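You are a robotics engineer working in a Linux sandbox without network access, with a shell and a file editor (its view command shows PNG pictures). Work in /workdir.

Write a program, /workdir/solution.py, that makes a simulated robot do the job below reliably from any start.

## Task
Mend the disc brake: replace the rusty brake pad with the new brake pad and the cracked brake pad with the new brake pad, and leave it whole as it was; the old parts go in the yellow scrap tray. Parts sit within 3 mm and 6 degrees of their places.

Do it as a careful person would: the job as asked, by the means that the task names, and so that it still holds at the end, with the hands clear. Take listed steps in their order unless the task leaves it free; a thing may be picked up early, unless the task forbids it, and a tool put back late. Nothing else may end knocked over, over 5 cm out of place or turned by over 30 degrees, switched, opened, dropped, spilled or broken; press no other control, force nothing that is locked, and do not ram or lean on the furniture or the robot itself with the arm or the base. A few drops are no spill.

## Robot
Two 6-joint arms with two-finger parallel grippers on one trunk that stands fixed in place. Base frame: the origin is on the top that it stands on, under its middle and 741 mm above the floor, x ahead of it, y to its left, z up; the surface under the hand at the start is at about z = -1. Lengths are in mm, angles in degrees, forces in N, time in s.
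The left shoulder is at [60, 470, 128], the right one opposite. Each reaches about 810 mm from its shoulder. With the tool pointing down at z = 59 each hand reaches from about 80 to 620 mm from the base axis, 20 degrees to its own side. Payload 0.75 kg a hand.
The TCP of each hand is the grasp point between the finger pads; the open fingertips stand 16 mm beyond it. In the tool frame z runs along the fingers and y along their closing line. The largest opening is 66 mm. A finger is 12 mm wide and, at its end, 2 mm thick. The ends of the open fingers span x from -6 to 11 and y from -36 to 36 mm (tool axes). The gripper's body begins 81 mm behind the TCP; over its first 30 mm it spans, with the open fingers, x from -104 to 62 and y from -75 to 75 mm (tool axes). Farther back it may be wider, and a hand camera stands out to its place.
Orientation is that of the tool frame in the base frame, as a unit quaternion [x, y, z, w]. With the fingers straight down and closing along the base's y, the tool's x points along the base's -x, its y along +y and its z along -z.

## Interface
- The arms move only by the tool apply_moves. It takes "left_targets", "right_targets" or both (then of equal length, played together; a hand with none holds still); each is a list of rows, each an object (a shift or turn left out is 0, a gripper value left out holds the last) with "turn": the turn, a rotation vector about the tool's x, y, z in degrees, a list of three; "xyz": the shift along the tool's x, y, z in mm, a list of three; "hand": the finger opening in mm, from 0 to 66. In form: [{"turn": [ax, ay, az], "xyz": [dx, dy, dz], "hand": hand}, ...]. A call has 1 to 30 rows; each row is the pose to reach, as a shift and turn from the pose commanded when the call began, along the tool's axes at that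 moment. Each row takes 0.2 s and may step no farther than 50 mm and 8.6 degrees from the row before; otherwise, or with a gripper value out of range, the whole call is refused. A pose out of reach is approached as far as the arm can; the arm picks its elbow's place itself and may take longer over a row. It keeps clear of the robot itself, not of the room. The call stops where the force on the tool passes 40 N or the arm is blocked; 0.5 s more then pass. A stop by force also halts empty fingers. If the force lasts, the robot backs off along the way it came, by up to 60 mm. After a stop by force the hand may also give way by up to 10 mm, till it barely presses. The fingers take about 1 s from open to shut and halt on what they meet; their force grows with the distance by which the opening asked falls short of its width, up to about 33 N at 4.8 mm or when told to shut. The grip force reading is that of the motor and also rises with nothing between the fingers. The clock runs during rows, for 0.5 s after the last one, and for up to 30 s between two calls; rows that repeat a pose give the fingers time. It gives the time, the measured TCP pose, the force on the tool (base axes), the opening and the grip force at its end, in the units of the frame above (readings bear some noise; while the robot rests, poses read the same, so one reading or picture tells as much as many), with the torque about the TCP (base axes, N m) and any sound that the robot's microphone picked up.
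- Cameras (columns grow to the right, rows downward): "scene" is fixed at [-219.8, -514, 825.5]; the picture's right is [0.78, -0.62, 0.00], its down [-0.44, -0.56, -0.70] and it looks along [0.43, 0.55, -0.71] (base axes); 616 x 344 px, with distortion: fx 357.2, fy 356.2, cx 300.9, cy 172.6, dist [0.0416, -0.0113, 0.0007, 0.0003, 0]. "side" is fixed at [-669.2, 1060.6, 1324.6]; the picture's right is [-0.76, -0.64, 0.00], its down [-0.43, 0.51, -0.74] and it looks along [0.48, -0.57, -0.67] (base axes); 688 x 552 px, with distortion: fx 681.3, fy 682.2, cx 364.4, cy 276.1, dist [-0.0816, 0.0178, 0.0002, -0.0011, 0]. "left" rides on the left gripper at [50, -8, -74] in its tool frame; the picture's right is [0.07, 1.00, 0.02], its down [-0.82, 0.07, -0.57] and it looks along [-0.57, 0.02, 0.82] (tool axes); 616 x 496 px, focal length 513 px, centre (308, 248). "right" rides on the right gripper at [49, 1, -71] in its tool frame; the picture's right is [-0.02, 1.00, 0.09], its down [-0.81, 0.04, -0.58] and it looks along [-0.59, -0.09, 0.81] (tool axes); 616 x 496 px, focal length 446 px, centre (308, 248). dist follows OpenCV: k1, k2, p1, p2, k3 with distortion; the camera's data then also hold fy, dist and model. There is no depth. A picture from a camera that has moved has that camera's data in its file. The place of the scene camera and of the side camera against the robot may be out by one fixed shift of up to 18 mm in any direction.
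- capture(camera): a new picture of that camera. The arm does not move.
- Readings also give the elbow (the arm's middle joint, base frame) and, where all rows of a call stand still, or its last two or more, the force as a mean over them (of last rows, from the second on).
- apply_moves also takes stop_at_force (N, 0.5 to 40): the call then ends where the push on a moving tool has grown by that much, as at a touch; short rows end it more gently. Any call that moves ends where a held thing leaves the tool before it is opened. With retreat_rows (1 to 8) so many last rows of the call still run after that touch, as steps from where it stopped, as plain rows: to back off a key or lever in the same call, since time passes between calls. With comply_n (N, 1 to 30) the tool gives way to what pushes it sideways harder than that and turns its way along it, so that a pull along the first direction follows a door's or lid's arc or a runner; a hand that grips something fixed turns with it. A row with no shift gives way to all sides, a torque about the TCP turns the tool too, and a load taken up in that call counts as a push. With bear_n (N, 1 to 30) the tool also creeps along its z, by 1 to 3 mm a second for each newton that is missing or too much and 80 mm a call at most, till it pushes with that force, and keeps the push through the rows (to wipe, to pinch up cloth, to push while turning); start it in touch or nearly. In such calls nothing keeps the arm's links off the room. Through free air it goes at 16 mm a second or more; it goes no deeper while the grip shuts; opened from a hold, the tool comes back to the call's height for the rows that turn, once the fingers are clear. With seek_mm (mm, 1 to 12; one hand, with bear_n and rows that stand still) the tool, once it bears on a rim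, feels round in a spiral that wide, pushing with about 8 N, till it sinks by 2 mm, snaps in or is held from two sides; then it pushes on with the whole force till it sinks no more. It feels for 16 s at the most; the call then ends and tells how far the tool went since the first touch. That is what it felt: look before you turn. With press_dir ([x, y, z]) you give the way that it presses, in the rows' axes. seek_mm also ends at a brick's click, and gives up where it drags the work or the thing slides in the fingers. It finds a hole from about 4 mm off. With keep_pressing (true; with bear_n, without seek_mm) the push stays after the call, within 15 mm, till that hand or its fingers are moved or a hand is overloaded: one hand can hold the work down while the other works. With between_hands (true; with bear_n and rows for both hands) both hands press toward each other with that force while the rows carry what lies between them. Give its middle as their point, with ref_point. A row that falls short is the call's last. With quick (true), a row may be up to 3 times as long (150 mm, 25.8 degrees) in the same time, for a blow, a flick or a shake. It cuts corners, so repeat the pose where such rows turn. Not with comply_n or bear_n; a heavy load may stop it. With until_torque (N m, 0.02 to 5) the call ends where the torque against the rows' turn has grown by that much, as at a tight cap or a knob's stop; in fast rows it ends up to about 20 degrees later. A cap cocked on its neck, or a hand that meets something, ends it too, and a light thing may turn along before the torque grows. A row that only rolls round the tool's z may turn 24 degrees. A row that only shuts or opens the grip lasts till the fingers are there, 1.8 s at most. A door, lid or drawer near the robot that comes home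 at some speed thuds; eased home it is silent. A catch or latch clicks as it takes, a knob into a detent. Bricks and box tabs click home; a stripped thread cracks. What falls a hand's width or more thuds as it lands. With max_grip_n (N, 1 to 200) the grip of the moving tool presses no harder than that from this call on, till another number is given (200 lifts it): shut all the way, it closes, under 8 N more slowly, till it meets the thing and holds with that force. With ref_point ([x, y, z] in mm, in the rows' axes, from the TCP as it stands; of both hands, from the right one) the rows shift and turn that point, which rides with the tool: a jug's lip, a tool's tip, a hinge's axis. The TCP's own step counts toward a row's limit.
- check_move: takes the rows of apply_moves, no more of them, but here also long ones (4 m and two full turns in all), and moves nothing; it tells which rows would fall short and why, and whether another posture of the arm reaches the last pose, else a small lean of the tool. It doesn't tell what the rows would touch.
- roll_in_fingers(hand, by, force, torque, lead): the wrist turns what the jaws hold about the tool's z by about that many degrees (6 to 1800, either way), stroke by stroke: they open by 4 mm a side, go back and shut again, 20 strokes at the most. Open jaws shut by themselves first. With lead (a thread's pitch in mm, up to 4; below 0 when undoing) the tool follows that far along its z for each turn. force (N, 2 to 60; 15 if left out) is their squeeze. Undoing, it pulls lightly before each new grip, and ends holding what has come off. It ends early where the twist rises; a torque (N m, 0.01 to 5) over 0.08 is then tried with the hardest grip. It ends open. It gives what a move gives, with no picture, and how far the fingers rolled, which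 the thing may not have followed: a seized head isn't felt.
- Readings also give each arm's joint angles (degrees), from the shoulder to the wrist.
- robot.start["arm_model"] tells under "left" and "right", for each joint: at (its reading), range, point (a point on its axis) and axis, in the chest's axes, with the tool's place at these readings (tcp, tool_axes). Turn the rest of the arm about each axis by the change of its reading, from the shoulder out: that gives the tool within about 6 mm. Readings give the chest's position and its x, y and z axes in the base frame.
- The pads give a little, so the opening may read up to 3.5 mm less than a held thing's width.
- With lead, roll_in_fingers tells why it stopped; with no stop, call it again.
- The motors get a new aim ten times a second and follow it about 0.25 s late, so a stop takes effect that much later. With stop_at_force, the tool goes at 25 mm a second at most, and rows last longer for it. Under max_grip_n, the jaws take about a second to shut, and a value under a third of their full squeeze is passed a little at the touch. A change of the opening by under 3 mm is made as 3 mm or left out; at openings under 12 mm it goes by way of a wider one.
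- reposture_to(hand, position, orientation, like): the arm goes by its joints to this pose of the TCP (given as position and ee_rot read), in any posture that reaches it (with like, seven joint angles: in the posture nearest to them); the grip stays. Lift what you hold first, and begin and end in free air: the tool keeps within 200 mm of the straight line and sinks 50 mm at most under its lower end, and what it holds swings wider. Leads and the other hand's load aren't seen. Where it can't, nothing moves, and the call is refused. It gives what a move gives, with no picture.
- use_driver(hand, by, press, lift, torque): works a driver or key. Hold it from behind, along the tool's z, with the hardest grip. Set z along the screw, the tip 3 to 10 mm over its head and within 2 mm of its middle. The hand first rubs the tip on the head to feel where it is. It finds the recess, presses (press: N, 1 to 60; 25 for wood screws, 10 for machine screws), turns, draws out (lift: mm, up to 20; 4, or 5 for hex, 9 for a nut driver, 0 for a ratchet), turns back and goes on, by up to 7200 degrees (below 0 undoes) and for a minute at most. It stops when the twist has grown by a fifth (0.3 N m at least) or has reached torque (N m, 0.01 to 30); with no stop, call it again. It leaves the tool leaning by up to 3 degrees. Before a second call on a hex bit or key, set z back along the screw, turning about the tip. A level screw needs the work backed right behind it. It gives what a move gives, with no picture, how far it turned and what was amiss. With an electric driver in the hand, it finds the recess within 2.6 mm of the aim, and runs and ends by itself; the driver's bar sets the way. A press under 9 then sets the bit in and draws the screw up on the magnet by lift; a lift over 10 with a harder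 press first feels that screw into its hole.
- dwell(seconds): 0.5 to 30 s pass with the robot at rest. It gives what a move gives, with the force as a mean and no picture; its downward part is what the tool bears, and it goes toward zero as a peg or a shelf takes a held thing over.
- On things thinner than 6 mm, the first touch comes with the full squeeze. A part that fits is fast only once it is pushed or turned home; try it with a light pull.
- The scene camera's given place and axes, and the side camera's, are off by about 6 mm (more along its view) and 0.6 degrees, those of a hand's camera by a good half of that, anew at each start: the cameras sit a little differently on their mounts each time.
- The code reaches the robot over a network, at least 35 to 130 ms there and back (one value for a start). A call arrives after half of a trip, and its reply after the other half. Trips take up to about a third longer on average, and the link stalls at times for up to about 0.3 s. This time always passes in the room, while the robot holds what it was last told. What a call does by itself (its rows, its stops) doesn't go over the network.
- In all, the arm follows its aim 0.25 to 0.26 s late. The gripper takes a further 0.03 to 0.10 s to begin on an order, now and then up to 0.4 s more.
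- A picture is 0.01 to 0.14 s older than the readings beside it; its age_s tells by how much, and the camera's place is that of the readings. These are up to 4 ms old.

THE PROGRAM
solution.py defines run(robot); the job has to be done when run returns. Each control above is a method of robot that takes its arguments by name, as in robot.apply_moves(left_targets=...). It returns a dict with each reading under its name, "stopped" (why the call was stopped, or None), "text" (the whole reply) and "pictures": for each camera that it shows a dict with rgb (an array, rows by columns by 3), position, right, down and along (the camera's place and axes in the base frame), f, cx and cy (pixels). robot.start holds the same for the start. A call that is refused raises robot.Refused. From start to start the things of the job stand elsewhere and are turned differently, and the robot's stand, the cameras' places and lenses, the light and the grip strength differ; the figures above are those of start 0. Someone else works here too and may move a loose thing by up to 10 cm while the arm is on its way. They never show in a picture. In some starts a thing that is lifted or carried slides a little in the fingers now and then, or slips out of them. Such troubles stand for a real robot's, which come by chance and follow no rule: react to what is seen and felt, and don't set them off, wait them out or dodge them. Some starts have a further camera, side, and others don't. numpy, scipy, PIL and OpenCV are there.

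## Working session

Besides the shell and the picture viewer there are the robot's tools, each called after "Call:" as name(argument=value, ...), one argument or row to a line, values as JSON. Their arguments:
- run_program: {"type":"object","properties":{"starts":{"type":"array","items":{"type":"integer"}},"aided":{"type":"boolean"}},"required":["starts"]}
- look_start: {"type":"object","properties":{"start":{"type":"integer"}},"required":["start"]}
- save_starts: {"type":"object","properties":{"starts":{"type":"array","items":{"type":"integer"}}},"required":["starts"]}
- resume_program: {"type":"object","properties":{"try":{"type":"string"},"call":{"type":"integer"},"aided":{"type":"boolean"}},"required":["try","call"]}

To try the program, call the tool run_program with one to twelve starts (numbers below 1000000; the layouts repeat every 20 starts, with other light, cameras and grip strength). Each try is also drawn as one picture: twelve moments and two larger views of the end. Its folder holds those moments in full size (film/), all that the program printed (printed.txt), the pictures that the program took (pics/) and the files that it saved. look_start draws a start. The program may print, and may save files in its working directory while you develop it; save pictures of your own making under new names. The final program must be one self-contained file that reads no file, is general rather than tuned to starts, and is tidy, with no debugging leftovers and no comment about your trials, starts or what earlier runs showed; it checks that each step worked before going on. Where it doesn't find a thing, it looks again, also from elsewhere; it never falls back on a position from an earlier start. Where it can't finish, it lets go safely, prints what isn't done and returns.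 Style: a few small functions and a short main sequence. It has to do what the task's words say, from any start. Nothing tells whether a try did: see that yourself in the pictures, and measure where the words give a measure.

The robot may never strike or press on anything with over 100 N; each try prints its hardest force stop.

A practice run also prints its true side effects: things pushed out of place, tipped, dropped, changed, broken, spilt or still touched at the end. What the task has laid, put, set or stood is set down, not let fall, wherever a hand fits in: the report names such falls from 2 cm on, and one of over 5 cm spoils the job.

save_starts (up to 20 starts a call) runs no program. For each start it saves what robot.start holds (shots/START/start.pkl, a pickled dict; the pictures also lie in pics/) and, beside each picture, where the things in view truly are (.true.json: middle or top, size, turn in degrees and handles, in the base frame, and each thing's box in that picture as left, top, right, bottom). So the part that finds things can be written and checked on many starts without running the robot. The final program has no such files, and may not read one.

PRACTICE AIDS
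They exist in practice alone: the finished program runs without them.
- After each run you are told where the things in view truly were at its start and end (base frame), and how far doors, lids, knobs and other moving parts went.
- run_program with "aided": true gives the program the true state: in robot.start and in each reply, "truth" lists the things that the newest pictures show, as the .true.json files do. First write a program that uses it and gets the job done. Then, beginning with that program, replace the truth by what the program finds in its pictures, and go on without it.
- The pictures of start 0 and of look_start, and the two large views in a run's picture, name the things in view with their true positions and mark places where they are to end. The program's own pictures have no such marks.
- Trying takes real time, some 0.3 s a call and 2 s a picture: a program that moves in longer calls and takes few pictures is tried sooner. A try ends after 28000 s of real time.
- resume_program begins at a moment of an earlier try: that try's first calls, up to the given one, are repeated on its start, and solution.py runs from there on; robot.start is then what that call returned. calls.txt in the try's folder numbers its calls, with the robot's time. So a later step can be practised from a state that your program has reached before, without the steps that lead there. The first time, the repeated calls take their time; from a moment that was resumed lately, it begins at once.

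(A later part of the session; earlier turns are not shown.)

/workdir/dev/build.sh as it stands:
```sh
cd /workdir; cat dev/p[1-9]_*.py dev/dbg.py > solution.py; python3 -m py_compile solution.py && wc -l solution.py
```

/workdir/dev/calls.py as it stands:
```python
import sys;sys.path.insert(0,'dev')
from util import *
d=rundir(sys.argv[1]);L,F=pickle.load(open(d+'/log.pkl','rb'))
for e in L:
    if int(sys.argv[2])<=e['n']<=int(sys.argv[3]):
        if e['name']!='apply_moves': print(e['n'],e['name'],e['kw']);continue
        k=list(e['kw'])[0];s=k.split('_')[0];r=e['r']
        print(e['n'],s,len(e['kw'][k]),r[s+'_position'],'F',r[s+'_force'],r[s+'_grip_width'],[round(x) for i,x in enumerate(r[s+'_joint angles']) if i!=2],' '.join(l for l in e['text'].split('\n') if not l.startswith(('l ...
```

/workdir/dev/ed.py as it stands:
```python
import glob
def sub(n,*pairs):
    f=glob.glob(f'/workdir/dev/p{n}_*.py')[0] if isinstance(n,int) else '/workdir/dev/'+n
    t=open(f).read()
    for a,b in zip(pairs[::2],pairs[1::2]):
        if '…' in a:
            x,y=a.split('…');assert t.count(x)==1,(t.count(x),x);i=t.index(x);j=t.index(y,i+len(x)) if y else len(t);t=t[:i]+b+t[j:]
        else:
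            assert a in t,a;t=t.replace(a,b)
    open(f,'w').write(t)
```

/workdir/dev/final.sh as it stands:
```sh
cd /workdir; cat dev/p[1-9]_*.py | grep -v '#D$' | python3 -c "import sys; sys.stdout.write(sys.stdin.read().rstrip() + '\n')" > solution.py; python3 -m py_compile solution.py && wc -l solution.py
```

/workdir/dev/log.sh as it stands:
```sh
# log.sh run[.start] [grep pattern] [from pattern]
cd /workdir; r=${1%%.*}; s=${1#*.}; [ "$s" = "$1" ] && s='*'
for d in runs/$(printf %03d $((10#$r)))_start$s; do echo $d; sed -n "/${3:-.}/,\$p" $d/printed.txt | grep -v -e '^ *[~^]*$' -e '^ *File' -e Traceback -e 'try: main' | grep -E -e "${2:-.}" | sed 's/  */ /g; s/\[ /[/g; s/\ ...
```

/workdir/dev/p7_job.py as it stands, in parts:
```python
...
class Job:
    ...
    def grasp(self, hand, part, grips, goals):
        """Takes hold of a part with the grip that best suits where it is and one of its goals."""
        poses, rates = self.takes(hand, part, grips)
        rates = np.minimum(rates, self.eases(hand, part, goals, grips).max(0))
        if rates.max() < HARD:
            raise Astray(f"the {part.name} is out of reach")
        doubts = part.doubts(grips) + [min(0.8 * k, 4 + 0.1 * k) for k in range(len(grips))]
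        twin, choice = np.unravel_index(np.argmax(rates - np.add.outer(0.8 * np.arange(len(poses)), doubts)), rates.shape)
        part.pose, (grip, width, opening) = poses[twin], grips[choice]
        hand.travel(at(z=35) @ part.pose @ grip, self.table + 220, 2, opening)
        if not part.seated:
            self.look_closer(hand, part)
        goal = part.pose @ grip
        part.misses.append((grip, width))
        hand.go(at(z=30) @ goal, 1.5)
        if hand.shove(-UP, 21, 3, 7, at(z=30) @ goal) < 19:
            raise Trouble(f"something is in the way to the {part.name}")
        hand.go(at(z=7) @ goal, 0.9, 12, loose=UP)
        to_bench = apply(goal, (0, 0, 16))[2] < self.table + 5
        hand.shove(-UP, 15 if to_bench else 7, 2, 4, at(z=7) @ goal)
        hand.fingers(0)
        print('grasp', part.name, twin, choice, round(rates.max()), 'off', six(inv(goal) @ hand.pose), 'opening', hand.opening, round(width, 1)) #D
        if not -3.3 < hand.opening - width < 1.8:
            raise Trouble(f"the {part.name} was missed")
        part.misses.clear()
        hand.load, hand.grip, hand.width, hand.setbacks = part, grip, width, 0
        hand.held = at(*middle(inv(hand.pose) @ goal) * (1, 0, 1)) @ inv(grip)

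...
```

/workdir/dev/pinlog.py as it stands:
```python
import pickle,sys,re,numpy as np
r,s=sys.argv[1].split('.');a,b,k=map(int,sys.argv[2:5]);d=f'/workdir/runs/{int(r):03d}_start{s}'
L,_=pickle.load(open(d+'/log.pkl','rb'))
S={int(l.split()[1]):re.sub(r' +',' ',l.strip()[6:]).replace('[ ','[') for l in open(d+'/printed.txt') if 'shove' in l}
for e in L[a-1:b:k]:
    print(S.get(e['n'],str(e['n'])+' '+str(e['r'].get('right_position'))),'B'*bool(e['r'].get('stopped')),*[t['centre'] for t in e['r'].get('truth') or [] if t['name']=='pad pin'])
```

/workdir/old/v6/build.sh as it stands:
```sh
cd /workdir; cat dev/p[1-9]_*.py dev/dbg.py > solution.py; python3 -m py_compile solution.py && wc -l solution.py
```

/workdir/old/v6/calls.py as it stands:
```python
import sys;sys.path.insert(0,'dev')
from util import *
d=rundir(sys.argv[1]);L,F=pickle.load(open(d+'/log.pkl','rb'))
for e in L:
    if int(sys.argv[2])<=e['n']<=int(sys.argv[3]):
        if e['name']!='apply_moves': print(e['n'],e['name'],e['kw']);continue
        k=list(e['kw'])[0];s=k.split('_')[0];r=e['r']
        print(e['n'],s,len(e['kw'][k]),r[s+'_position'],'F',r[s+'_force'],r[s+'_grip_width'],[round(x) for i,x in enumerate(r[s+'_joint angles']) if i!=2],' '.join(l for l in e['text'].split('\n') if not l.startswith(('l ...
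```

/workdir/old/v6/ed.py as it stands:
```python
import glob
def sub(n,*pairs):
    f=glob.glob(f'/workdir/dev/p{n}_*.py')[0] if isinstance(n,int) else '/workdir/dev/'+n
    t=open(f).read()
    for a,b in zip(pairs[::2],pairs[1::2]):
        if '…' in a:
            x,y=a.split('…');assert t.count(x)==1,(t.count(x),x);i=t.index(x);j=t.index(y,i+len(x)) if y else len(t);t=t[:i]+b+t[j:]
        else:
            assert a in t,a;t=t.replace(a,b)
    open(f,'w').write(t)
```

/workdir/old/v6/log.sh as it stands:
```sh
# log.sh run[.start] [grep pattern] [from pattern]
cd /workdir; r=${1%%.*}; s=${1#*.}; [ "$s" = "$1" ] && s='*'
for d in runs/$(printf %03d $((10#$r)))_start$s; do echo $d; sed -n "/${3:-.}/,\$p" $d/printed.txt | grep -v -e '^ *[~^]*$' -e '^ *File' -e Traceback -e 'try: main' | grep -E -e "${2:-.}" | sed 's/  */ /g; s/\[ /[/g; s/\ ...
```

```bash
cd /workdir && bash dev/log.sh 041.1029 'Setback|at call|grasp|inspect |shove|!! call.*(force|snap|pop|short)' 'grasp new front' | tr '\n' '|' | cut -c300-2000; echo; python3 dev/pinlog.py 041.1029 100 150 3 | cut -c1-150; python3 dev/calls.py 041.1029 211 222 | cut -c1-140
```

```text
0.89 new front pad [-0.1 -0.2 0.4 -0.1 0 -0.1]|0.0/5.1 1.4/12.9 0.6/19.7 3.0/20.9 0.0/3.7 0.9/7.7 0.9/10.2 2.0/10.3 2.0/10.3 |grasp pad pin 0 0 5 off [-1.1 2.1 2.3 -0.3 0.2 -0.1] opening 4.5 5.7|0.0/0.3 0.0/2.1 0.6/2.1 1.7/15.4 0.0/19.4 0.6/25.2 0.3/30.4 0.3/31.2 1.4/32.2 2.5/32.4 3.9/34.6 4.6/35.1 5.9/38.2 6.4/38.9 7.5/39.0 8.0/39.1 8.0/39.5 0.0/3.7 0.7/3.9 2.0/4.1 3.3/4.1 4.6/4.4 5.9/4.4 7.3/4.5 8.6/4.6 9.9/4.6 11.3/4.7 12.7/5.1 13.9/5.8 15.1/5.9 16.4/6.6 17.6/5.8 19.2/6.7 20.3/6.9 21.6/6.8 23.0/5.6 24.7/5.7 26.1/6.7 27.2/6.9 28.5/6.9 29.9/7.9 31.0/8.5 32.2/9.0 33.5/9.0 34.0/9.2 34.0/10.1 34.0/10.5 |647 inspect [-5 -0 0.3 -0 0.3 0.6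] share 0.70 872 fill 0.90 pad pin [-29.1 -0.1 0.1 -0 0.3 0.6]|0.0/4.3 0.5/4.3 2.2/4.4 3.7/4.6 5.3/4.3 7.0/4.7 8.5/4.6 10.2/4.6 11.9/4.9 13.4/4.9 15.0/4.7 16.7/4.7 18.3/4.7 19.9/6.9 20.9/12.5 20.6/17.5 20.7/22.2 20.8/26.8 20.7/32.6 | !! call 675 stopped in row 3 (left hand): the arm was blocked (hand on something outside); the command snap |20.7/34.4 |684 inspect [0.7 0 0.2 0.2 0.3 0.1] share 0.75 582 fill 0.90 pad pin [0.6 0.2 -0 0.2 0.3 0.1]|0.0/5.6 0.8/12.9 0.5/20.5 0.0/4.8 1.9/9.2 |grasp pad cover 0 0 5 off [3.2 1.7 2 -0.6 0.8 -0.1] opening 47.1 47.8|0.0/-1.3 0.8/-0.8 2.7/-1.0 3.0/-0.9 3.0/-1.2 0.0/-0.8 2.1/-0.8 3.0/-0.5 3.0/-1.3 0.0/-1.1 1.9/7.6 0.9/12.2 0.0/16.7 0.3/21.4 0.4/24.4 1.5/31.2 0.5/38.0 0.0/43.0 0.0/48.3 0.0/51.0 1.3/53.4 2.7/53.5 5.4/53.7 8.0/53.8 8.0/53.8 0.0/2.5 0.7/5.9 1.7/6.3 4.4/6.7 7.2/6.5 | !! call 781 snap |10.3/7.4 |789 inspect [-0 -0.1 0.2 0.5 -0.2 0.1] share 0.88 630 fill 0.88 pad cover [0 0.1 0.2 0.5 -0.1 0.1]|

100 5.2 0.2 [-0.1 -0.8 0.3] [-0.1 -0.6 -0.4] [8.3 -2.7 -0.2] 16.5  [274.0, 12.0, 141.0]
103 9.1 0.3 [-0.1 -0.9 0.3] [-0.1 -0.6 -0.4] [10.2 -0.8 0.2] 16.5  [274.0, 12.0, 141.0]
106 13.1 0.5 [-0.1 -1. 0.4] [-0.1 -0.8 -0.4] [14.2 -2.1 -0.2] 16.5  [274.0, 12.0, 141.0]
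109 17.0 0.8 [-0.2 -1.4 0.6] [-0.3 -0.6 -0.2] [17.5 -4.9 0.2] 16.5  [274.0, 12.0, 141.0]
112 21.0 0.5 [-0.1 -0.5 0.2] [-0.1 -0.8 -0.3] [2. 2.9 3.1] 16.5 B [274.0, 12.0, 141.0]
115 24.6 1.5 [-0. -0.4 -0.1] [-0. -0.7 -0.3] [0.9 2.5 3.8] 16.5 B [273.0, 12.0, 141.0]
118 28.0 4.5 [-0.1 -0.9 0.1] [0.3 -0.9 -0.2] [0.9 1.6 1.3] 16.5 B [270.0, 12.0, 141.0]
121 31.4 7.0 [-0.1 -0.8 -0.4] [0.8 -0.6 -0.3] [0.5 4.3 3.7] 16.5 B [267.0, 12.0, 141.0]
124 34.0 12.8 [-0.1 -1.1 -0.1] [0.7 -0.8 -0.1] [1. 3.1 4. ] 16.5 B [262.0, 13.0, 141.0]
127 [219.2, 7.2, 166.1]  [259.0, 13.0, 141.0]
130 [241.9, 3.6, 188.4]  [259.0, 13.0, 141.0]
133 0.0 3.0 [-0.1 -0.1 0. ] [0.4 -0.2 -0.1] [0.2 -0.1 2.7] 23.4  [259.0, 13.0, 141.0]
136 3.0 20.4 [-0. -0.7 0. ] [0.2 -0.2 0. ] [-0.3 -0.4 0.7] 23.4  [259.0, 13.0, 141.0]
139 [242.4, 3.3, 164.1]  [259.0, 13.0, 141.0]
142 [241.3, 4.1, 162.7]  [259.0, 13.0, 141.0]
145 2.0 6.0 [0.1 -1.1 0. ] [0.1 0. -0.1] [-0.3 -2.7 0.1] 23.4  [259.0, 13.0, 141.0]
148 [240.3, 4.1, 155.9]  [259.0, 13.0, 141.0]
211 right 4 [226.0, 6.4, 154.5] F [1.6, 1.4, 0.6] 7.2 [67, 11, 95, 14, 44, 67] stopped in row 4 (right hand): the arm was blocked; the comma
212 right 4 [224.8, 6.1, 154.7] F [1.6, 2.9, 0.0] 7.2 [67, 11, 95, 14, 44, 67] stopped in row 4 (right hand): the arm was blocked; the comma
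213 right 4 [223.0, 6.5, 154.6] F [-0.6, 1.9, 0.0] 7.2 [67, 11, 95, 14, 45, 68] stopped in row 4 (right hand): the arm was blocked; the comm
214 right 4 [202.0, 11.2, 153.8] F [-0.8, 0.6, 1.2] 4.8 [69, 11, 96, 15, 45, 68] heard: pop stopped in row 4 (right hand): the arm was block
215 right 5 [111.6, 23.2, 146.6] F [1.5, 5.4, -0.1] 4.5 [80, 11, 97, 15, 44, 72] 
216 right 1 [129.0, 22.8, 146.6] F [1.6, 3.1, 1.1] 4.5 [78, 11, 98, 13, 43, 72] 
217 right 4 [146.5, 20.2, 173.8] F [-0.1, 0.1, -2.7] 4.5 [77, 9, 94, 11, 48, 74] 
218 right 2 [144.7, 20.2, 175.7] F [0.1, 1.3, -3.6] 4.5 [77, 9, 94, 12, 48, 73] 
219 right 2 [141.3, 21.5, 178.1] F [-0.4, -2.1, -2.8] 4.5 [77, 9, 93, 12, 48, 74] 
220 right 2 [138.6, 21.7, 175.8] F [2.0, 4.8, 0.6] 4.5 [77, 9, 94, 12, 48, 73] 
221 right 2 [133.9, 22.3, 175.6] F [0.4, -0.9, -1.8] 4.5 [78, 9, 94, 12, 48, 73] 
222 right 20 [435.2, -333.6, 157.7] F [0.1, -0.6, 1.5] 4.5 [17, 8, 93, 7, 78, -11] 
```

```bash
cd /workdir && python3 dev/calls.py 041.1029 94 97 | cut -c1-140; cat > solution.py <<'E'
import numpy as np
from scipy.spatial.transform import Rotation as R
def run(robot):
    r = robot.start
    M = R.from_quat(r['right_ee_rot']).as_matrix()
    way = np.array([-np.cos(np.radians(-6.5)), -np.sin(np.radians(-6.5)), 0])
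    p0 = np.array(r['right_position'])
    for n, rows in ((12, 15), (20, 15), (24, 25), (30, 25)):
        r = robot.apply_moves(right_targets=[{'xyz': [0, 0, 0]}] * rows, bear_n=n, press_dir=(M.T @ way).tolist())
        print(n, np.round(np.array(r['right_position']) - p0, 1), r['right_force'], r['right_grip_width'], r['stopped'], r['time_s'])
        print([l for l in r['text'].split('\n') if not l.startswith(('left', 'right', 'chest'))])
E
```

```text
94 right 1 [237.0, 5.7, 166.6] F [0.5, 1.2, 1.0] 21.9 [66, 17, 82, 10, 62, -20] 
95 right 5 [234.8, 6.6, 166.6] F [0.5, -0.2, 2.8] 16.5 [66, 17, 82, 10, 62, -20] 
96 right 2 [234.7, 6.4, 166.4] F [3.7, 5.8, 3.7] 16.5 [67, 17, 82, 10, 62, -19] 
97 right 2 [234.6, 6.2, 166.3] F [4.8, 2.1, 1.2] 16.5 [67, 17, 82, 9, 62, -19] 
```

Call:
resume_program(
  try="041_start1029",
  call=95,
  aided=true,
)

```text
start 1029: the program ran to its end; ended at 160 s after 4 calls; force stops 0; side effects: none; picture: runs/042_start1029/film.png
truly, at the start (base frame, mm): new brake pad middle [206.0, -242.0, 49.0], turned -97.0 degrees; new brake pad middle [264.0, -249.0, 49.0], turned -97.0 degrees; pad pin middle [274.0, 12.0, 142.0], turned -97.0 degrees; pad cover middle [285.0, 10.0, 149.0], turned -97.0 degrees; rusty brake pad middle [273.0, 12.0, 139.0], turned -97.0 degrees; cracked brake pad middle [298.0, 9.0, 139.0], turned 83.0 degrees; yellow scrap tray top [309.0, 304.0, -3.0], turned -97.0 degrees; scrap tray middle [309.0, 304.0, 11.0], turned -97.0 degrees
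truly, at the end (base frame, mm): new brake pad middle [206.0, -242.0, 49.0], turned -97.0 degrees; new brake pad middle [264.0, -249.0, 49.0], turned -97.0 degrees; pad pin middle [273.0, 12.0, 141.0], turned -97.0 degrees; pad cover middle [407.0, -421.0, 10.0], turned 178.0 degrees; rusty brake pad middle [273.0, 12.0, 139.0], turned -97.0 degrees; cracked brake pad middle [298.0, 9.0, 139.0], turned 83.0 degrees; yellow scrap tray top [309.0, 304.0, -3.0], turned -97.0 degrees; scrap tray middle [309.0, 304.0, 11.0], turned -97.0 degrees
12 [-0.6 -1.1 -1. ] [13.7, 9.1, 1.3] 16.5 None 150.8
['time_s: 150.8']
20 [-2.8 -4.1 -1.3] [21.5, 8.7, 1.7] 16.5 None 154.4
['time_s: 154.4']
24 [-2.9 -3.7 -1.8] [1.3, 2.1, 3.4] 16.5 stopped in row 8 (right hand): the arm was blocked; the commanded pose is now the measured one 156.5
['time_s: 156.5', 'stops so far: 1', 'stopped in row 8 (right hand): the arm was blocked; the commanded pose is now the measured one']
30 [-35.3   3.9  -1.2] [0.7, -0.4, -1.0] 0.0 stopped in row 13 (right hand): the held thing left the tool; the commanded pose is now the measured one 159.7
['time_s: 159.7', 'stops so far: 1', 'stopped in row 13 (right hand): the held thing left the tool; the commanded pose is now the measured one']
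```

```bash
cd /workdir/dev && cat > /tmp/e.py <<'E'
from ed import sub
sub(4,'''            done += gain
''','''            done += gain
            reach = done if gain > 3 * step else reach  # it has come free
''')
E
PYTHONPATH=. python3 /tmp/e.py && cd .. && bash dev/build.sh; grep -B9 -A3 'something is in the way' runs/041_start1039/printed.txt | sed 's/  */ /g' | cut -c1-150; grep -A8 'the pad pin left' runs/041_start1025/printed.txt | sed 's/  */ /g' | cut -c1-150;  grep -B6 'the pad pin left' runs/041_start1025/printed.txt | sed 's/  */ /g' | cut -c1-150
```

```text
1360 solution.py
rusts [9.3 0. ] 10
brake [324.3 3.5 127. 0. 0. -0.2] s 0.9665 table -4.481029553203484
34 anchor [-0.1 0.3 -0.1 -0.1 0. 0.1] share 0.80 1212 
 shove 37 0.0 8.2 [0.6 1. 0. ] [-0. -0. 0.2] [0.1 1.1 1.9] 66.0
 shove 38 0.0 11.4 [0.5 1.3 0. ] [0.1 0.1 0.2] [1.7 3.7 1.1] 66.0
 shove 39 2.0 15.7 [0. 0.1 0. ] [-0.3 -0. 0.4] [2.1 1.9 1.7] 66.0
 shove 40 3.0 18.8 [0.5 0.2 0. ] [-0.1 -0.1 0.2] [1.6 2.2 3.1] 66.0
 shove 41 3.0 18.8 [0.5 0.2 0. ] [-0.1 -0.1 0.2] [1.6 1.9 1.9] 66.0
 shove 42 3.0 18.8 [0.5 0.2 0. ] [-0.1 -0.1 0.2] [1.2 1.6 1.9] 66.0
Setback: something is in the way to the pad cover.
 at call 43
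52 anchor [ 0.7 0. 1.2 0.2 -0.2 0.1] share 0.81 862 
54 anchor [-0.1 -0.1 -0.8 -0.2 0.1 -0.1] share 0.76 934 
Setback: the pad pin left the fingers.
 at call 453
462 recognise [ 1.5 -3.3 -2.6 -2.8 -2.1 -8.8] share 0.75 412 fill 0.86 pad pin 40 0 merit 115 [ 427.7 -571.4 6.3] [-0.1 -0.6 0.8]
464 recognise [-29. -23.2 -3.8 5.2 0.6 5.9] share 0.73 406 fill 0.87 pad pin 40 0 merit 110 [ 428.9 -573.2 9.5] [-0. -0.4 0.9]
464 confirm [ 0.9 0.5 0.1 0.7 -0.6 0.2] share 0.78 405 fill 0.87 139 [ 429.8 -573.2 2.5] [-0.1 -0.4 0.9]
 both 0.69
 sunk 4.7
466 look_closer [ 1.1 -0.6 0.1 -0.8 1.9 0.2] share 0.73 406 
 close 114.28091235037635 0.9122868693970821 [ 429.3 -574.4 6.8]
 shove 447 1.1 9.8 [0.8 1.8 0. ] [ 0.1 -0.3 0.3] [ 0.1 -0.1 10.1] 23.2
 shove 448 2.0 9.8 [0.8 1.9 0. ] [ 0.2 -0.3 0.2] [-3.3 0. 17.9] 23.2
 shove 449 2.0 9.8 [0.8 1.9 0. ] [ 0.1 -0.4 0.2] [-4. 1.1 18.2] 23.2
grasp pad pin 0 0 5 off [-1.2 3.9 2.4 -0.2 -0.5 -0.3] opening 4.2 5.6
 !! call 453 stopped in row 6 (right hand): the held thing left the tool; the commanded pose is now the thud 
 !! slack 453 [421.5 25.8]
Setback: the pad pin left the fingers.
```

```bash
cd /workdir && sed -i 's/at(z=30) @ goal) < 19:/at(z=30) @ goal) < 18:/' dev/p7_job.py && bash dev/final.sh && cp dev/p[1-7]_*.py old/v10/ && grep -n 'print\|truth\|#D\|tell(\|open(' solution.py; python3 -m pyflakes solution.py 2>&1 | head; awk 'length>140' solution.py | wc -l
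```

```text
1300 solution.py
1256:                print(f"Setback: {trouble}.")
1294:        print("The brake is mended, and the old pads are in the scrap tray.")
1297:        print(f"Stopped: {trouble}. Not done: {undone}.")
python3.13: No module named pyflakes
10
```

Call:
run_program(
  starts=[100,101,102,103,104,105,106,107,108,109],
  aided=false,
)

```text
start 100: the program ran to its end; ended at 921 s after 620 calls; force stops 0; side effects: none; picture: runs/043_start100/film.png
truly, at the start (base frame, mm): new brake pad middle [168.0, -274.0, 54.0], turned -79.0 degrees; new brake pad middle [224.0, -263.0, 54.0], turned -79.0 degrees; pad pin middle [157.0, -11.0, 144.0], turned -79.0 degrees; pad cover middle [167.0, -9.0, 151.0], turned -79.0 degrees; rusty brake pad middle [155.0, -11.0, 142.0], turned -79.0 degrees; cracked brake pad middle [180.0, -7.0, 142.0], turned 101.0 degrees; yellow scrap tray top [112.0, 254.0, 3.0], turned -76.0 degrees; leaflet middle [378.0, 395.0, 126.0], turned -80.0 degrees; brake cleaner can middle [506.0, 663.0, 108.0], turned -51.0 degrees; hydraulic fluid bottle middle [611.0, -87.0, 103.0], turned -53.0 degrees; scrap tray middle [112.0, 254.0, 16.0], turned -76.0 degrees
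truly, at the end (base frame, mm): new brake pad middle [155.0, -11.0, 142.0], turned -79.0 degrees; new brake pad middle [180.0, -6.0, 142.0], turned 101.0 degrees; pad pin middle [157.0, -11.0, 144.0], turned -79.0 degrees; pad cover middle [167.0, -9.0, 151.0], turned -80.0 degrees; rusty brake pad middle [148.0, 263.0, 10.0], turned -163.0 degrees; cracked brake pad middle [87.0, 253.0, 10.0], turned 14.0 degrees; yellow scrap tray top [112.0, 255.0, 3.0], turned -76.0 degrees; leaflet middle [378.0, 395.0, 126.0], turned -80.0 degrees; scrap tray middle [112.0, 255.0, 16.0], turned -76.0 degrees
The brake is mended, and the old pads are in the scrap tray.

start 101: the program ran to its end; ended at 884 s after 623 calls; force stops 0; side effects: none; picture: runs/043_start101/film.png
truly, at the start (base frame, mm): new brake pad middle [237.0, -290.0, 46.0], turned -80.0 degrees; new brake pad middle [268.0, -265.0, 46.0], turned -85.0 degrees; pad pin middle [227.0, -28.0, 133.0], turned -80.0 degrees; pad cover middle [237.0, -26.0, 140.0], turned -80.0 degrees; rusty brake pad middle [225.0, -28.0, 131.0], turned -80.0 degrees; cracked brake pad middle [249.0, -24.0, 131.0], turned 100.0 degrees; yellow scrap tray top [187.0, 246.0, -3.0], turned -79.0 degrees; brake cleaner can middle [475.0, 614.0, 99.0], turned -56.0 degrees; leaflet middle [437.0, 257.0, 135.0], turned -76.0 degrees; scrap tray middle [187.0, 246.0, 11.0], turned -79.0 degrees; hydraulic fluid bottle middle [637.0, -55.0, 98.0], turned -91.0 degrees
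truly, at the end (base frame, mm): new brake pad middle [249.0, -23.0, 131.0], turned 100.0 degrees; new brake pad middle [225.0, -28.0, 131.0], turned -80.0 degrees; pad pin middle [226.0, -28.0, 133.0], turned -79.0 degrees; pad cover middle [237.0, -26.0, 140.0], turned -81.0 degrees; rusty brake pad middle [218.0, 258.0, 4.0], turned -168.0 degrees; cracked brake pad middle [156.0, 249.0, 4.0], turned 13.0 degrees; yellow scrap tray top [186.0, 247.0, -3.0], turned -79.0 degrees; leaflet middle [437.0, 257.0, 135.0], turned -76.0 degrees; scrap tray middle [186.0, 247.0, 11.0], turned -79.0 degrees
The brake is mended, and the old pads are in the scrap tray.

start 102: the program ran to its end; ended at 876 s after 625 calls; force stops 0; side effects: none; picture: runs/043_start102/film.png
truly, at the start (base frame, mm): new brake pad middle [118.0, -339.0, 47.0], turned -105.0 degrees; new brake pad middle [172.0, -353.0, 47.0], turned -105.0 degrees; pad pin middle [221.0, -97.0, 135.0], turned -105.0 degrees; pad cover middle [231.0, -100.0, 142.0], turned -105.0 degrees; rusty brake pad middle [220.0, -97.0, 133.0], turned -105.0 degrees; cracked brake pad middle [243.0, -103.0, 133.0], turned 75.0 degrees; yellow scrap tray top [270.0, 185.0, -2.0], turned -110.0 degrees; scrap tray middle [270.0, 185.0, 10.0], turned -110.0 degrees; leaflet middle [600.0, 133.0, 133.0], turned -103.0 degrees
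truly, at the end (base frame, mm): new brake pad middle [243.0, -104.0, 133.0], turned 74.0 degrees; new brake pad middle [219.0, -97.0, 133.0], turned -105.0 degrees; pad pin middle [222.0, -98.0, 135.0], turned -105.0 degrees; pad cover middle [231.0, -100.0, 142.0], turned -105.0 degrees; rusty brake pad middle [304.0, 187.0, 4.0], turned -25.0 degrees; cracked brake pad middle [242.0, 201.0, 4.0], turned 157.0 degrees; yellow scrap tray top [270.0, 185.0, -2.0], turned -110.0 degrees; scrap tray middle [270.0, 185.0, 10.0], turned -110.0 degrees
The brake is mended, and the old pads are in the scrap tray.

start 103: the program ran to its end; ended at 902 s after 640 calls; force stops 0; side effects: none; picture: runs/043_start103/film.png
truly, at the start (base frame, mm): new brake pad middle [281.0, -236.0, 46.0], turned -86.0 degrees; new brake pad middle [339.0, -232.0, 46.0], turned -86.0 degrees; pad pin middle [302.0, 26.0, 138.0], turned -86.0 degrees; pad cover middle [313.0, 27.0, 145.0], turned -86.0 degrees; rusty brake pad middle [300.0, 26.0, 135.0], turned -86.0 degrees; cracked brake pad middle [325.0, 28.0, 135.0], turned 94.0 degrees; yellow scrap tray top [292.0, 294.0, -5.0], turned -94.0 degrees; scrap tray middle [292.0, 294.0, 9.0], turned -94.0 degrees
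truly, at the end (base frame, mm): new brake pad middle [325.0, 28.0, 135.0], turned 93.0 degrees; new brake pad middle [300.0, 27.0, 135.0], turned -87.0 degrees; pad pin middle [302.0, 26.0, 138.0], turned -86.0 degrees; pad cover middle [313.0, 27.0, 145.0], turned -86.0 degrees; rusty brake pad middle [326.0, 299.0, 2.0], turned -5.0 degrees; cracked brake pad middle [263.0, 307.0, 2.0], turned 174.0 degrees; yellow scrap tray top [292.0, 294.0, -5.0], turned -94.0 degrees; scrap tray middle [292.0, 294.0, 9.0], turned -94.0 degrees; leaflet middle [545.0, 385.0, 115.0], turned -78.0 degrees
The brake is mended, and the old pads are in the scrap tray.

start 104: the program ran to its end; ended at 915 s after 665 calls; force stops 0; side effects: none; picture: runs/043_start104/film.png
truly, at the start (base frame, mm): new brake pad middle [167.0, -241.0, 46.0], turned -103.0 degrees; new brake pad middle [249.0, -254.0, 46.0], turned -111.0 degrees; pad pin middle [263.0, 4.0, 138.0], turned -103.0 degrees; pad cover middle [274.0, 1.0, 145.0], turned -103.0 degrees; rusty brake pad middle [261.0, 4.0, 135.0], turned -103.0 degrees; cracked brake pad middle [286.0, -2.0, 135.0], turned 77.0 degrees; yellow scrap tray top [339.0, 255.0, -5.0], turned -114.0 degrees; scrap tray middle [339.0, 255.0, 8.0], turned -114.0 degrees; leaflet middle [572.0, 208.0, 121.0], turned -99.0 degrees; hydraulic fluid bottle middle [639.0, -171.0, 100.0], turned -108.0 degrees
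truly, at the end (base frame, mm): new brake pad middle [286.0, -1.0, 135.0], turned 76.0 degrees; new brake pad middle [261.0, 5.0, 135.0], turned -103.0 degrees; pad pin middle [264.0, 4.0, 138.0], turned -103.0 degrees; pad cover middle [274.0, 1.0, 145.0], turned -104.0 degrees; rusty brake pad middle [362.0, 228.0, 2.0], turned -22.0 degrees; cracked brake pad middle [312.0, 270.0, 2.0], turned 153.0 degrees; yellow scrap tray top [339.0, 255.0, -5.0], turned -114.0 degrees; scrap tray middle [339.0, 255.0, 8.0], turned -114.0 degrees; leaflet middle [572.0, 208.0, 121.0], turned -99.0 degrees
The brake is mended, and the old pads are in the scrap tray.

start 105: the program ran to its end; ended at 911 s after 647 calls; force stops 0; side effects: none; picture: runs/043_start105/film.png
truly, at the start (base frame, mm): new brake pad middle [176.0, -358.0, 52.0], turned -99.0 degrees; new brake pad middle [233.0, -368.0, 52.0], turned -99.0 degrees; pad pin middle [254.0, -108.0, 144.0], turned -99.0 degrees; pad cover middle [265.0, -110.0, 151.0], turned -99.0 degrees; rusty brake pad middle [253.0, -108.0, 141.0], turned -99.0 degrees; cracked brake pad middle [278.0, -112.0, 141.0], turned 81.0 degrees; yellow scrap tray top [294.0, 150.0, 1.0], turned -103.0 degrees; scrap tray middle [294.0, 150.0, 14.0], turned -103.0 degrees
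truly, at the end (base frame, mm): new brake pad middle [278.0, -111.0, 141.0], turned 80.0 degrees; new brake pad middle [253.0, -107.0, 141.0], turned -100.0 degrees; pad pin middle [255.0, -108.0, 144.0], turned -99.0 degrees; pad cover middle [265.0, -110.0, 151.0], turned -99.0 degrees; rusty brake pad middle [325.0, 152.0, 8.0], turned -14.0 degrees; cracked brake pad middle [267.0, 173.0, 8.0], turned 166.0 degrees; yellow scrap tray top [294.0, 150.0, 1.0], turned -103.0 degrees; scrap tray middle [294.0, 150.0, 14.0], turned -103.0 degrees
Setback: the cracked pad left the fingers.
The brake is mended, and the old pads are in the scrap tray.

start 106: the program ran to its end; ended at 912 s after 666 calls; force stops 0; side effects: none; picture: runs/043_start106/film.png
truly, at the start (base frame, mm): new brake pad middle [275.0, -248.0, 50.0], turned -76.0 degrees; new brake pad middle [330.0, -235.0, 50.0], turned -76.0 degrees; pad pin middle [248.0, 13.0, 139.0], turned -76.0 degrees; pad cover middle [259.0, 15.0, 145.0], turned -76.0 degrees; rusty brake pad middle [247.0, 12.0, 136.0], turned -76.0 degrees; cracked brake pad middle [270.0, 18.0, 136.0], turned 104.0 degrees; yellow scrap tray top [181.0, 294.0, 0.0], turned -72.0 degrees; scrap tray middle [181.0, 294.0, 14.0], turned -72.0 degrees; leaflet middle [532.0, 343.0, 134.0], turned -72.0 degrees
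truly, at the end (base frame, mm): new brake pad middle [271.0, 19.0, 136.0], turned 104.0 degrees; new brake pad middle [246.0, 13.0, 136.0], turned -77.0 degrees; pad pin middle [249.0, 13.0, 139.0], turned -76.0 degrees; pad cover middle [259.0, 15.0, 145.0], turned -76.0 degrees; rusty brake pad middle [210.0, 312.0, 7.0], turned 17.0 degrees; cracked brake pad middle [152.0, 293.0, 7.0], turned -162.0 degrees; yellow scrap tray top [181.0, 295.0, 0.0], turned -72.0 degrees; scrap tray middle [181.0, 295.0, 14.0], turned -72.0 degrees; leaflet middle [532.0, 343.0, 134.0], turned -72.0 degrees
The brake is mended, and the old pads are in the scrap tray.

start 107: the program ran to its end; ended at 1009 s after 685 calls; force stops 0; side effects: none; picture: runs/043_start107/film.png
truly, at the start (base frame, mm): new brake pad middle [160.0, -284.0, 54.0], turned -92.0 degrees; new brake pad middle [218.0, -286.0, 54.0], turned -92.0 degrees; pad pin middle [209.0, -26.0, 145.0], turned -92.0 degrees; pad cover middle [220.0, -26.0, 152.0], turned -92.0 degrees; rusty brake pad middle [207.0, -26.0, 142.0], turned -92.0 degrees; cracked brake pad middle [232.0, -27.0, 142.0], turned 88.0 degrees; yellow scrap tray top [205.0, 268.0, 3.0], turned -84.0 degrees; scrap tray middle [205.0, 268.0, 16.0], turned -84.0 degrees; leaflet middle [589.0, 263.0, 127.0], turned -87.0 degrees; brake cleaner can middle [674.0, 579.0, 99.0], turned -115.0 degrees
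truly, at the end (base frame, mm): new brake pad middle [231.0, -26.0, 142.0], turned 87.0 degrees; new brake pad middle [207.0, -25.0, 142.0], turned -93.0 degrees; pad pin middle [209.0, -26.0, 145.0], turned -92.0 degrees; pad cover middle [220.0, -26.0, 152.0], turned -93.0 degrees; rusty brake pad middle [237.0, 280.0, 10.0], turned -168.0 degrees; cracked brake pad middle [177.0, 277.0, 10.0], turned -175.0 degrees; yellow scrap tray top [205.0, 269.0, 3.0], turned -84.0 degrees; scrap tray middle [205.0, 269.0, 16.0], turned -84.0 degrees; leaflet middle [589.0, 263.0, 127.0], turned -87.0 degrees
Setback: the new front pad was missed.
The brake is mended, and the old pads are in the scrap tray.

start 108: the program ran to its end; ended at 1018 s after 727 calls; force stops 0; side effects: none; picture: runs/043_start108/film.png
truly, at the start (base frame, mm): new brake pad middle [304.0, -230.0, 52.0], turned -83.0 degrees; new brake pad middle [364.0, -223.0, 52.0], turned -83.0 degrees; pad pin middle [311.0, 33.0, 147.0], turned -83.0 degrees; pad cover middle [322.0, 34.0, 154.0], turned -83.0 degrees; rusty brake pad middle [309.0, 33.0, 144.0], turned -83.0 degrees; cracked brake pad middle [335.0, 36.0, 144.0], turned 97.0 degrees; yellow scrap tray top [261.0, 312.0, -1.0], turned -79.0 degrees; scrap tray middle [261.0, 312.0, 13.0], turned -79.0 degrees; leaflet middle [507.0, 387.0, 126.0], turned -91.0 degrees
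truly, at the end (base frame, mm): new brake pad middle [309.0, 33.0, 144.0], turned -83.0 degrees; new brake pad middle [335.0, 35.0, 144.0], turned 96.0 degrees; pad pin middle [311.0, 33.0, 147.0], turned -83.0 degrees; pad cover middle [322.0, 34.0, 154.0], turned -83.0 degrees; rusty brake pad middle [290.0, 319.0, 6.0], turned 11.0 degrees; cracked brake pad middle [233.0, 313.0, 6.0], turned 11.0 degrees; yellow scrap tray top [261.0, 312.0, -1.0], turned -79.0 degrees; scrap tray middle [261.0, 312.0, 13.0], turned -79.0 degrees; leaflet middle [507.0, 387.0, 126.0], turned -91.0 degrees
Setback: the pad pin was missed.
Setback: the pad pin was missed.
The brake is mended, and the old pads are in the scrap tray.

start 109: the program ran to its end; ended at 932 s after 628 calls; force stops 0; side effects: none; picture: runs/043_start109/film.png
truly, at the start (base frame, mm): new brake pad middle [206.0, -242.0, 49.0], turned -97.0 degrees; new brake pad middle [264.0, -249.0, 49.0], turned -97.0 degrees; pad pin middle [274.0, 12.0, 142.0], turned -97.0 degrees; pad cover middle [285.0, 10.0, 149.0], turned -97.0 degrees; rusty brake pad middle [273.0, 12.0, 139.0], turned -97.0 degrees; cracked brake pad middle [298.0, 9.0, 139.0], turned 83.0 degrees; yellow scrap tray top [309.0, 304.0, -3.0], turned -97.0 degrees; scrap tray middle [309.0, 304.0, 11.0], turned -97.0 degrees
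truly, at the end (base frame, mm): new brake pad middle [272.0, 12.0, 139.0], turned -97.0 degrees; new brake pad middle [298.0, 8.0, 139.0], turned 83.0 degrees; pad pin middle [274.0, 11.0, 142.0], turned -96.0 degrees; pad cover middle [285.0, 10.0, 149.0], turned -97.0 degrees; rusty brake pad middle [343.0, 306.0, 4.0], turned -8.0 degrees; cracked brake pad middle [283.0, 313.0, 4.0], turned 173.0 degrees; scrap tray middle [309.0, 304.0, 11.0], turned -97.0 degrees
The brake is mended, and the old pads are in the scrap tray.
```

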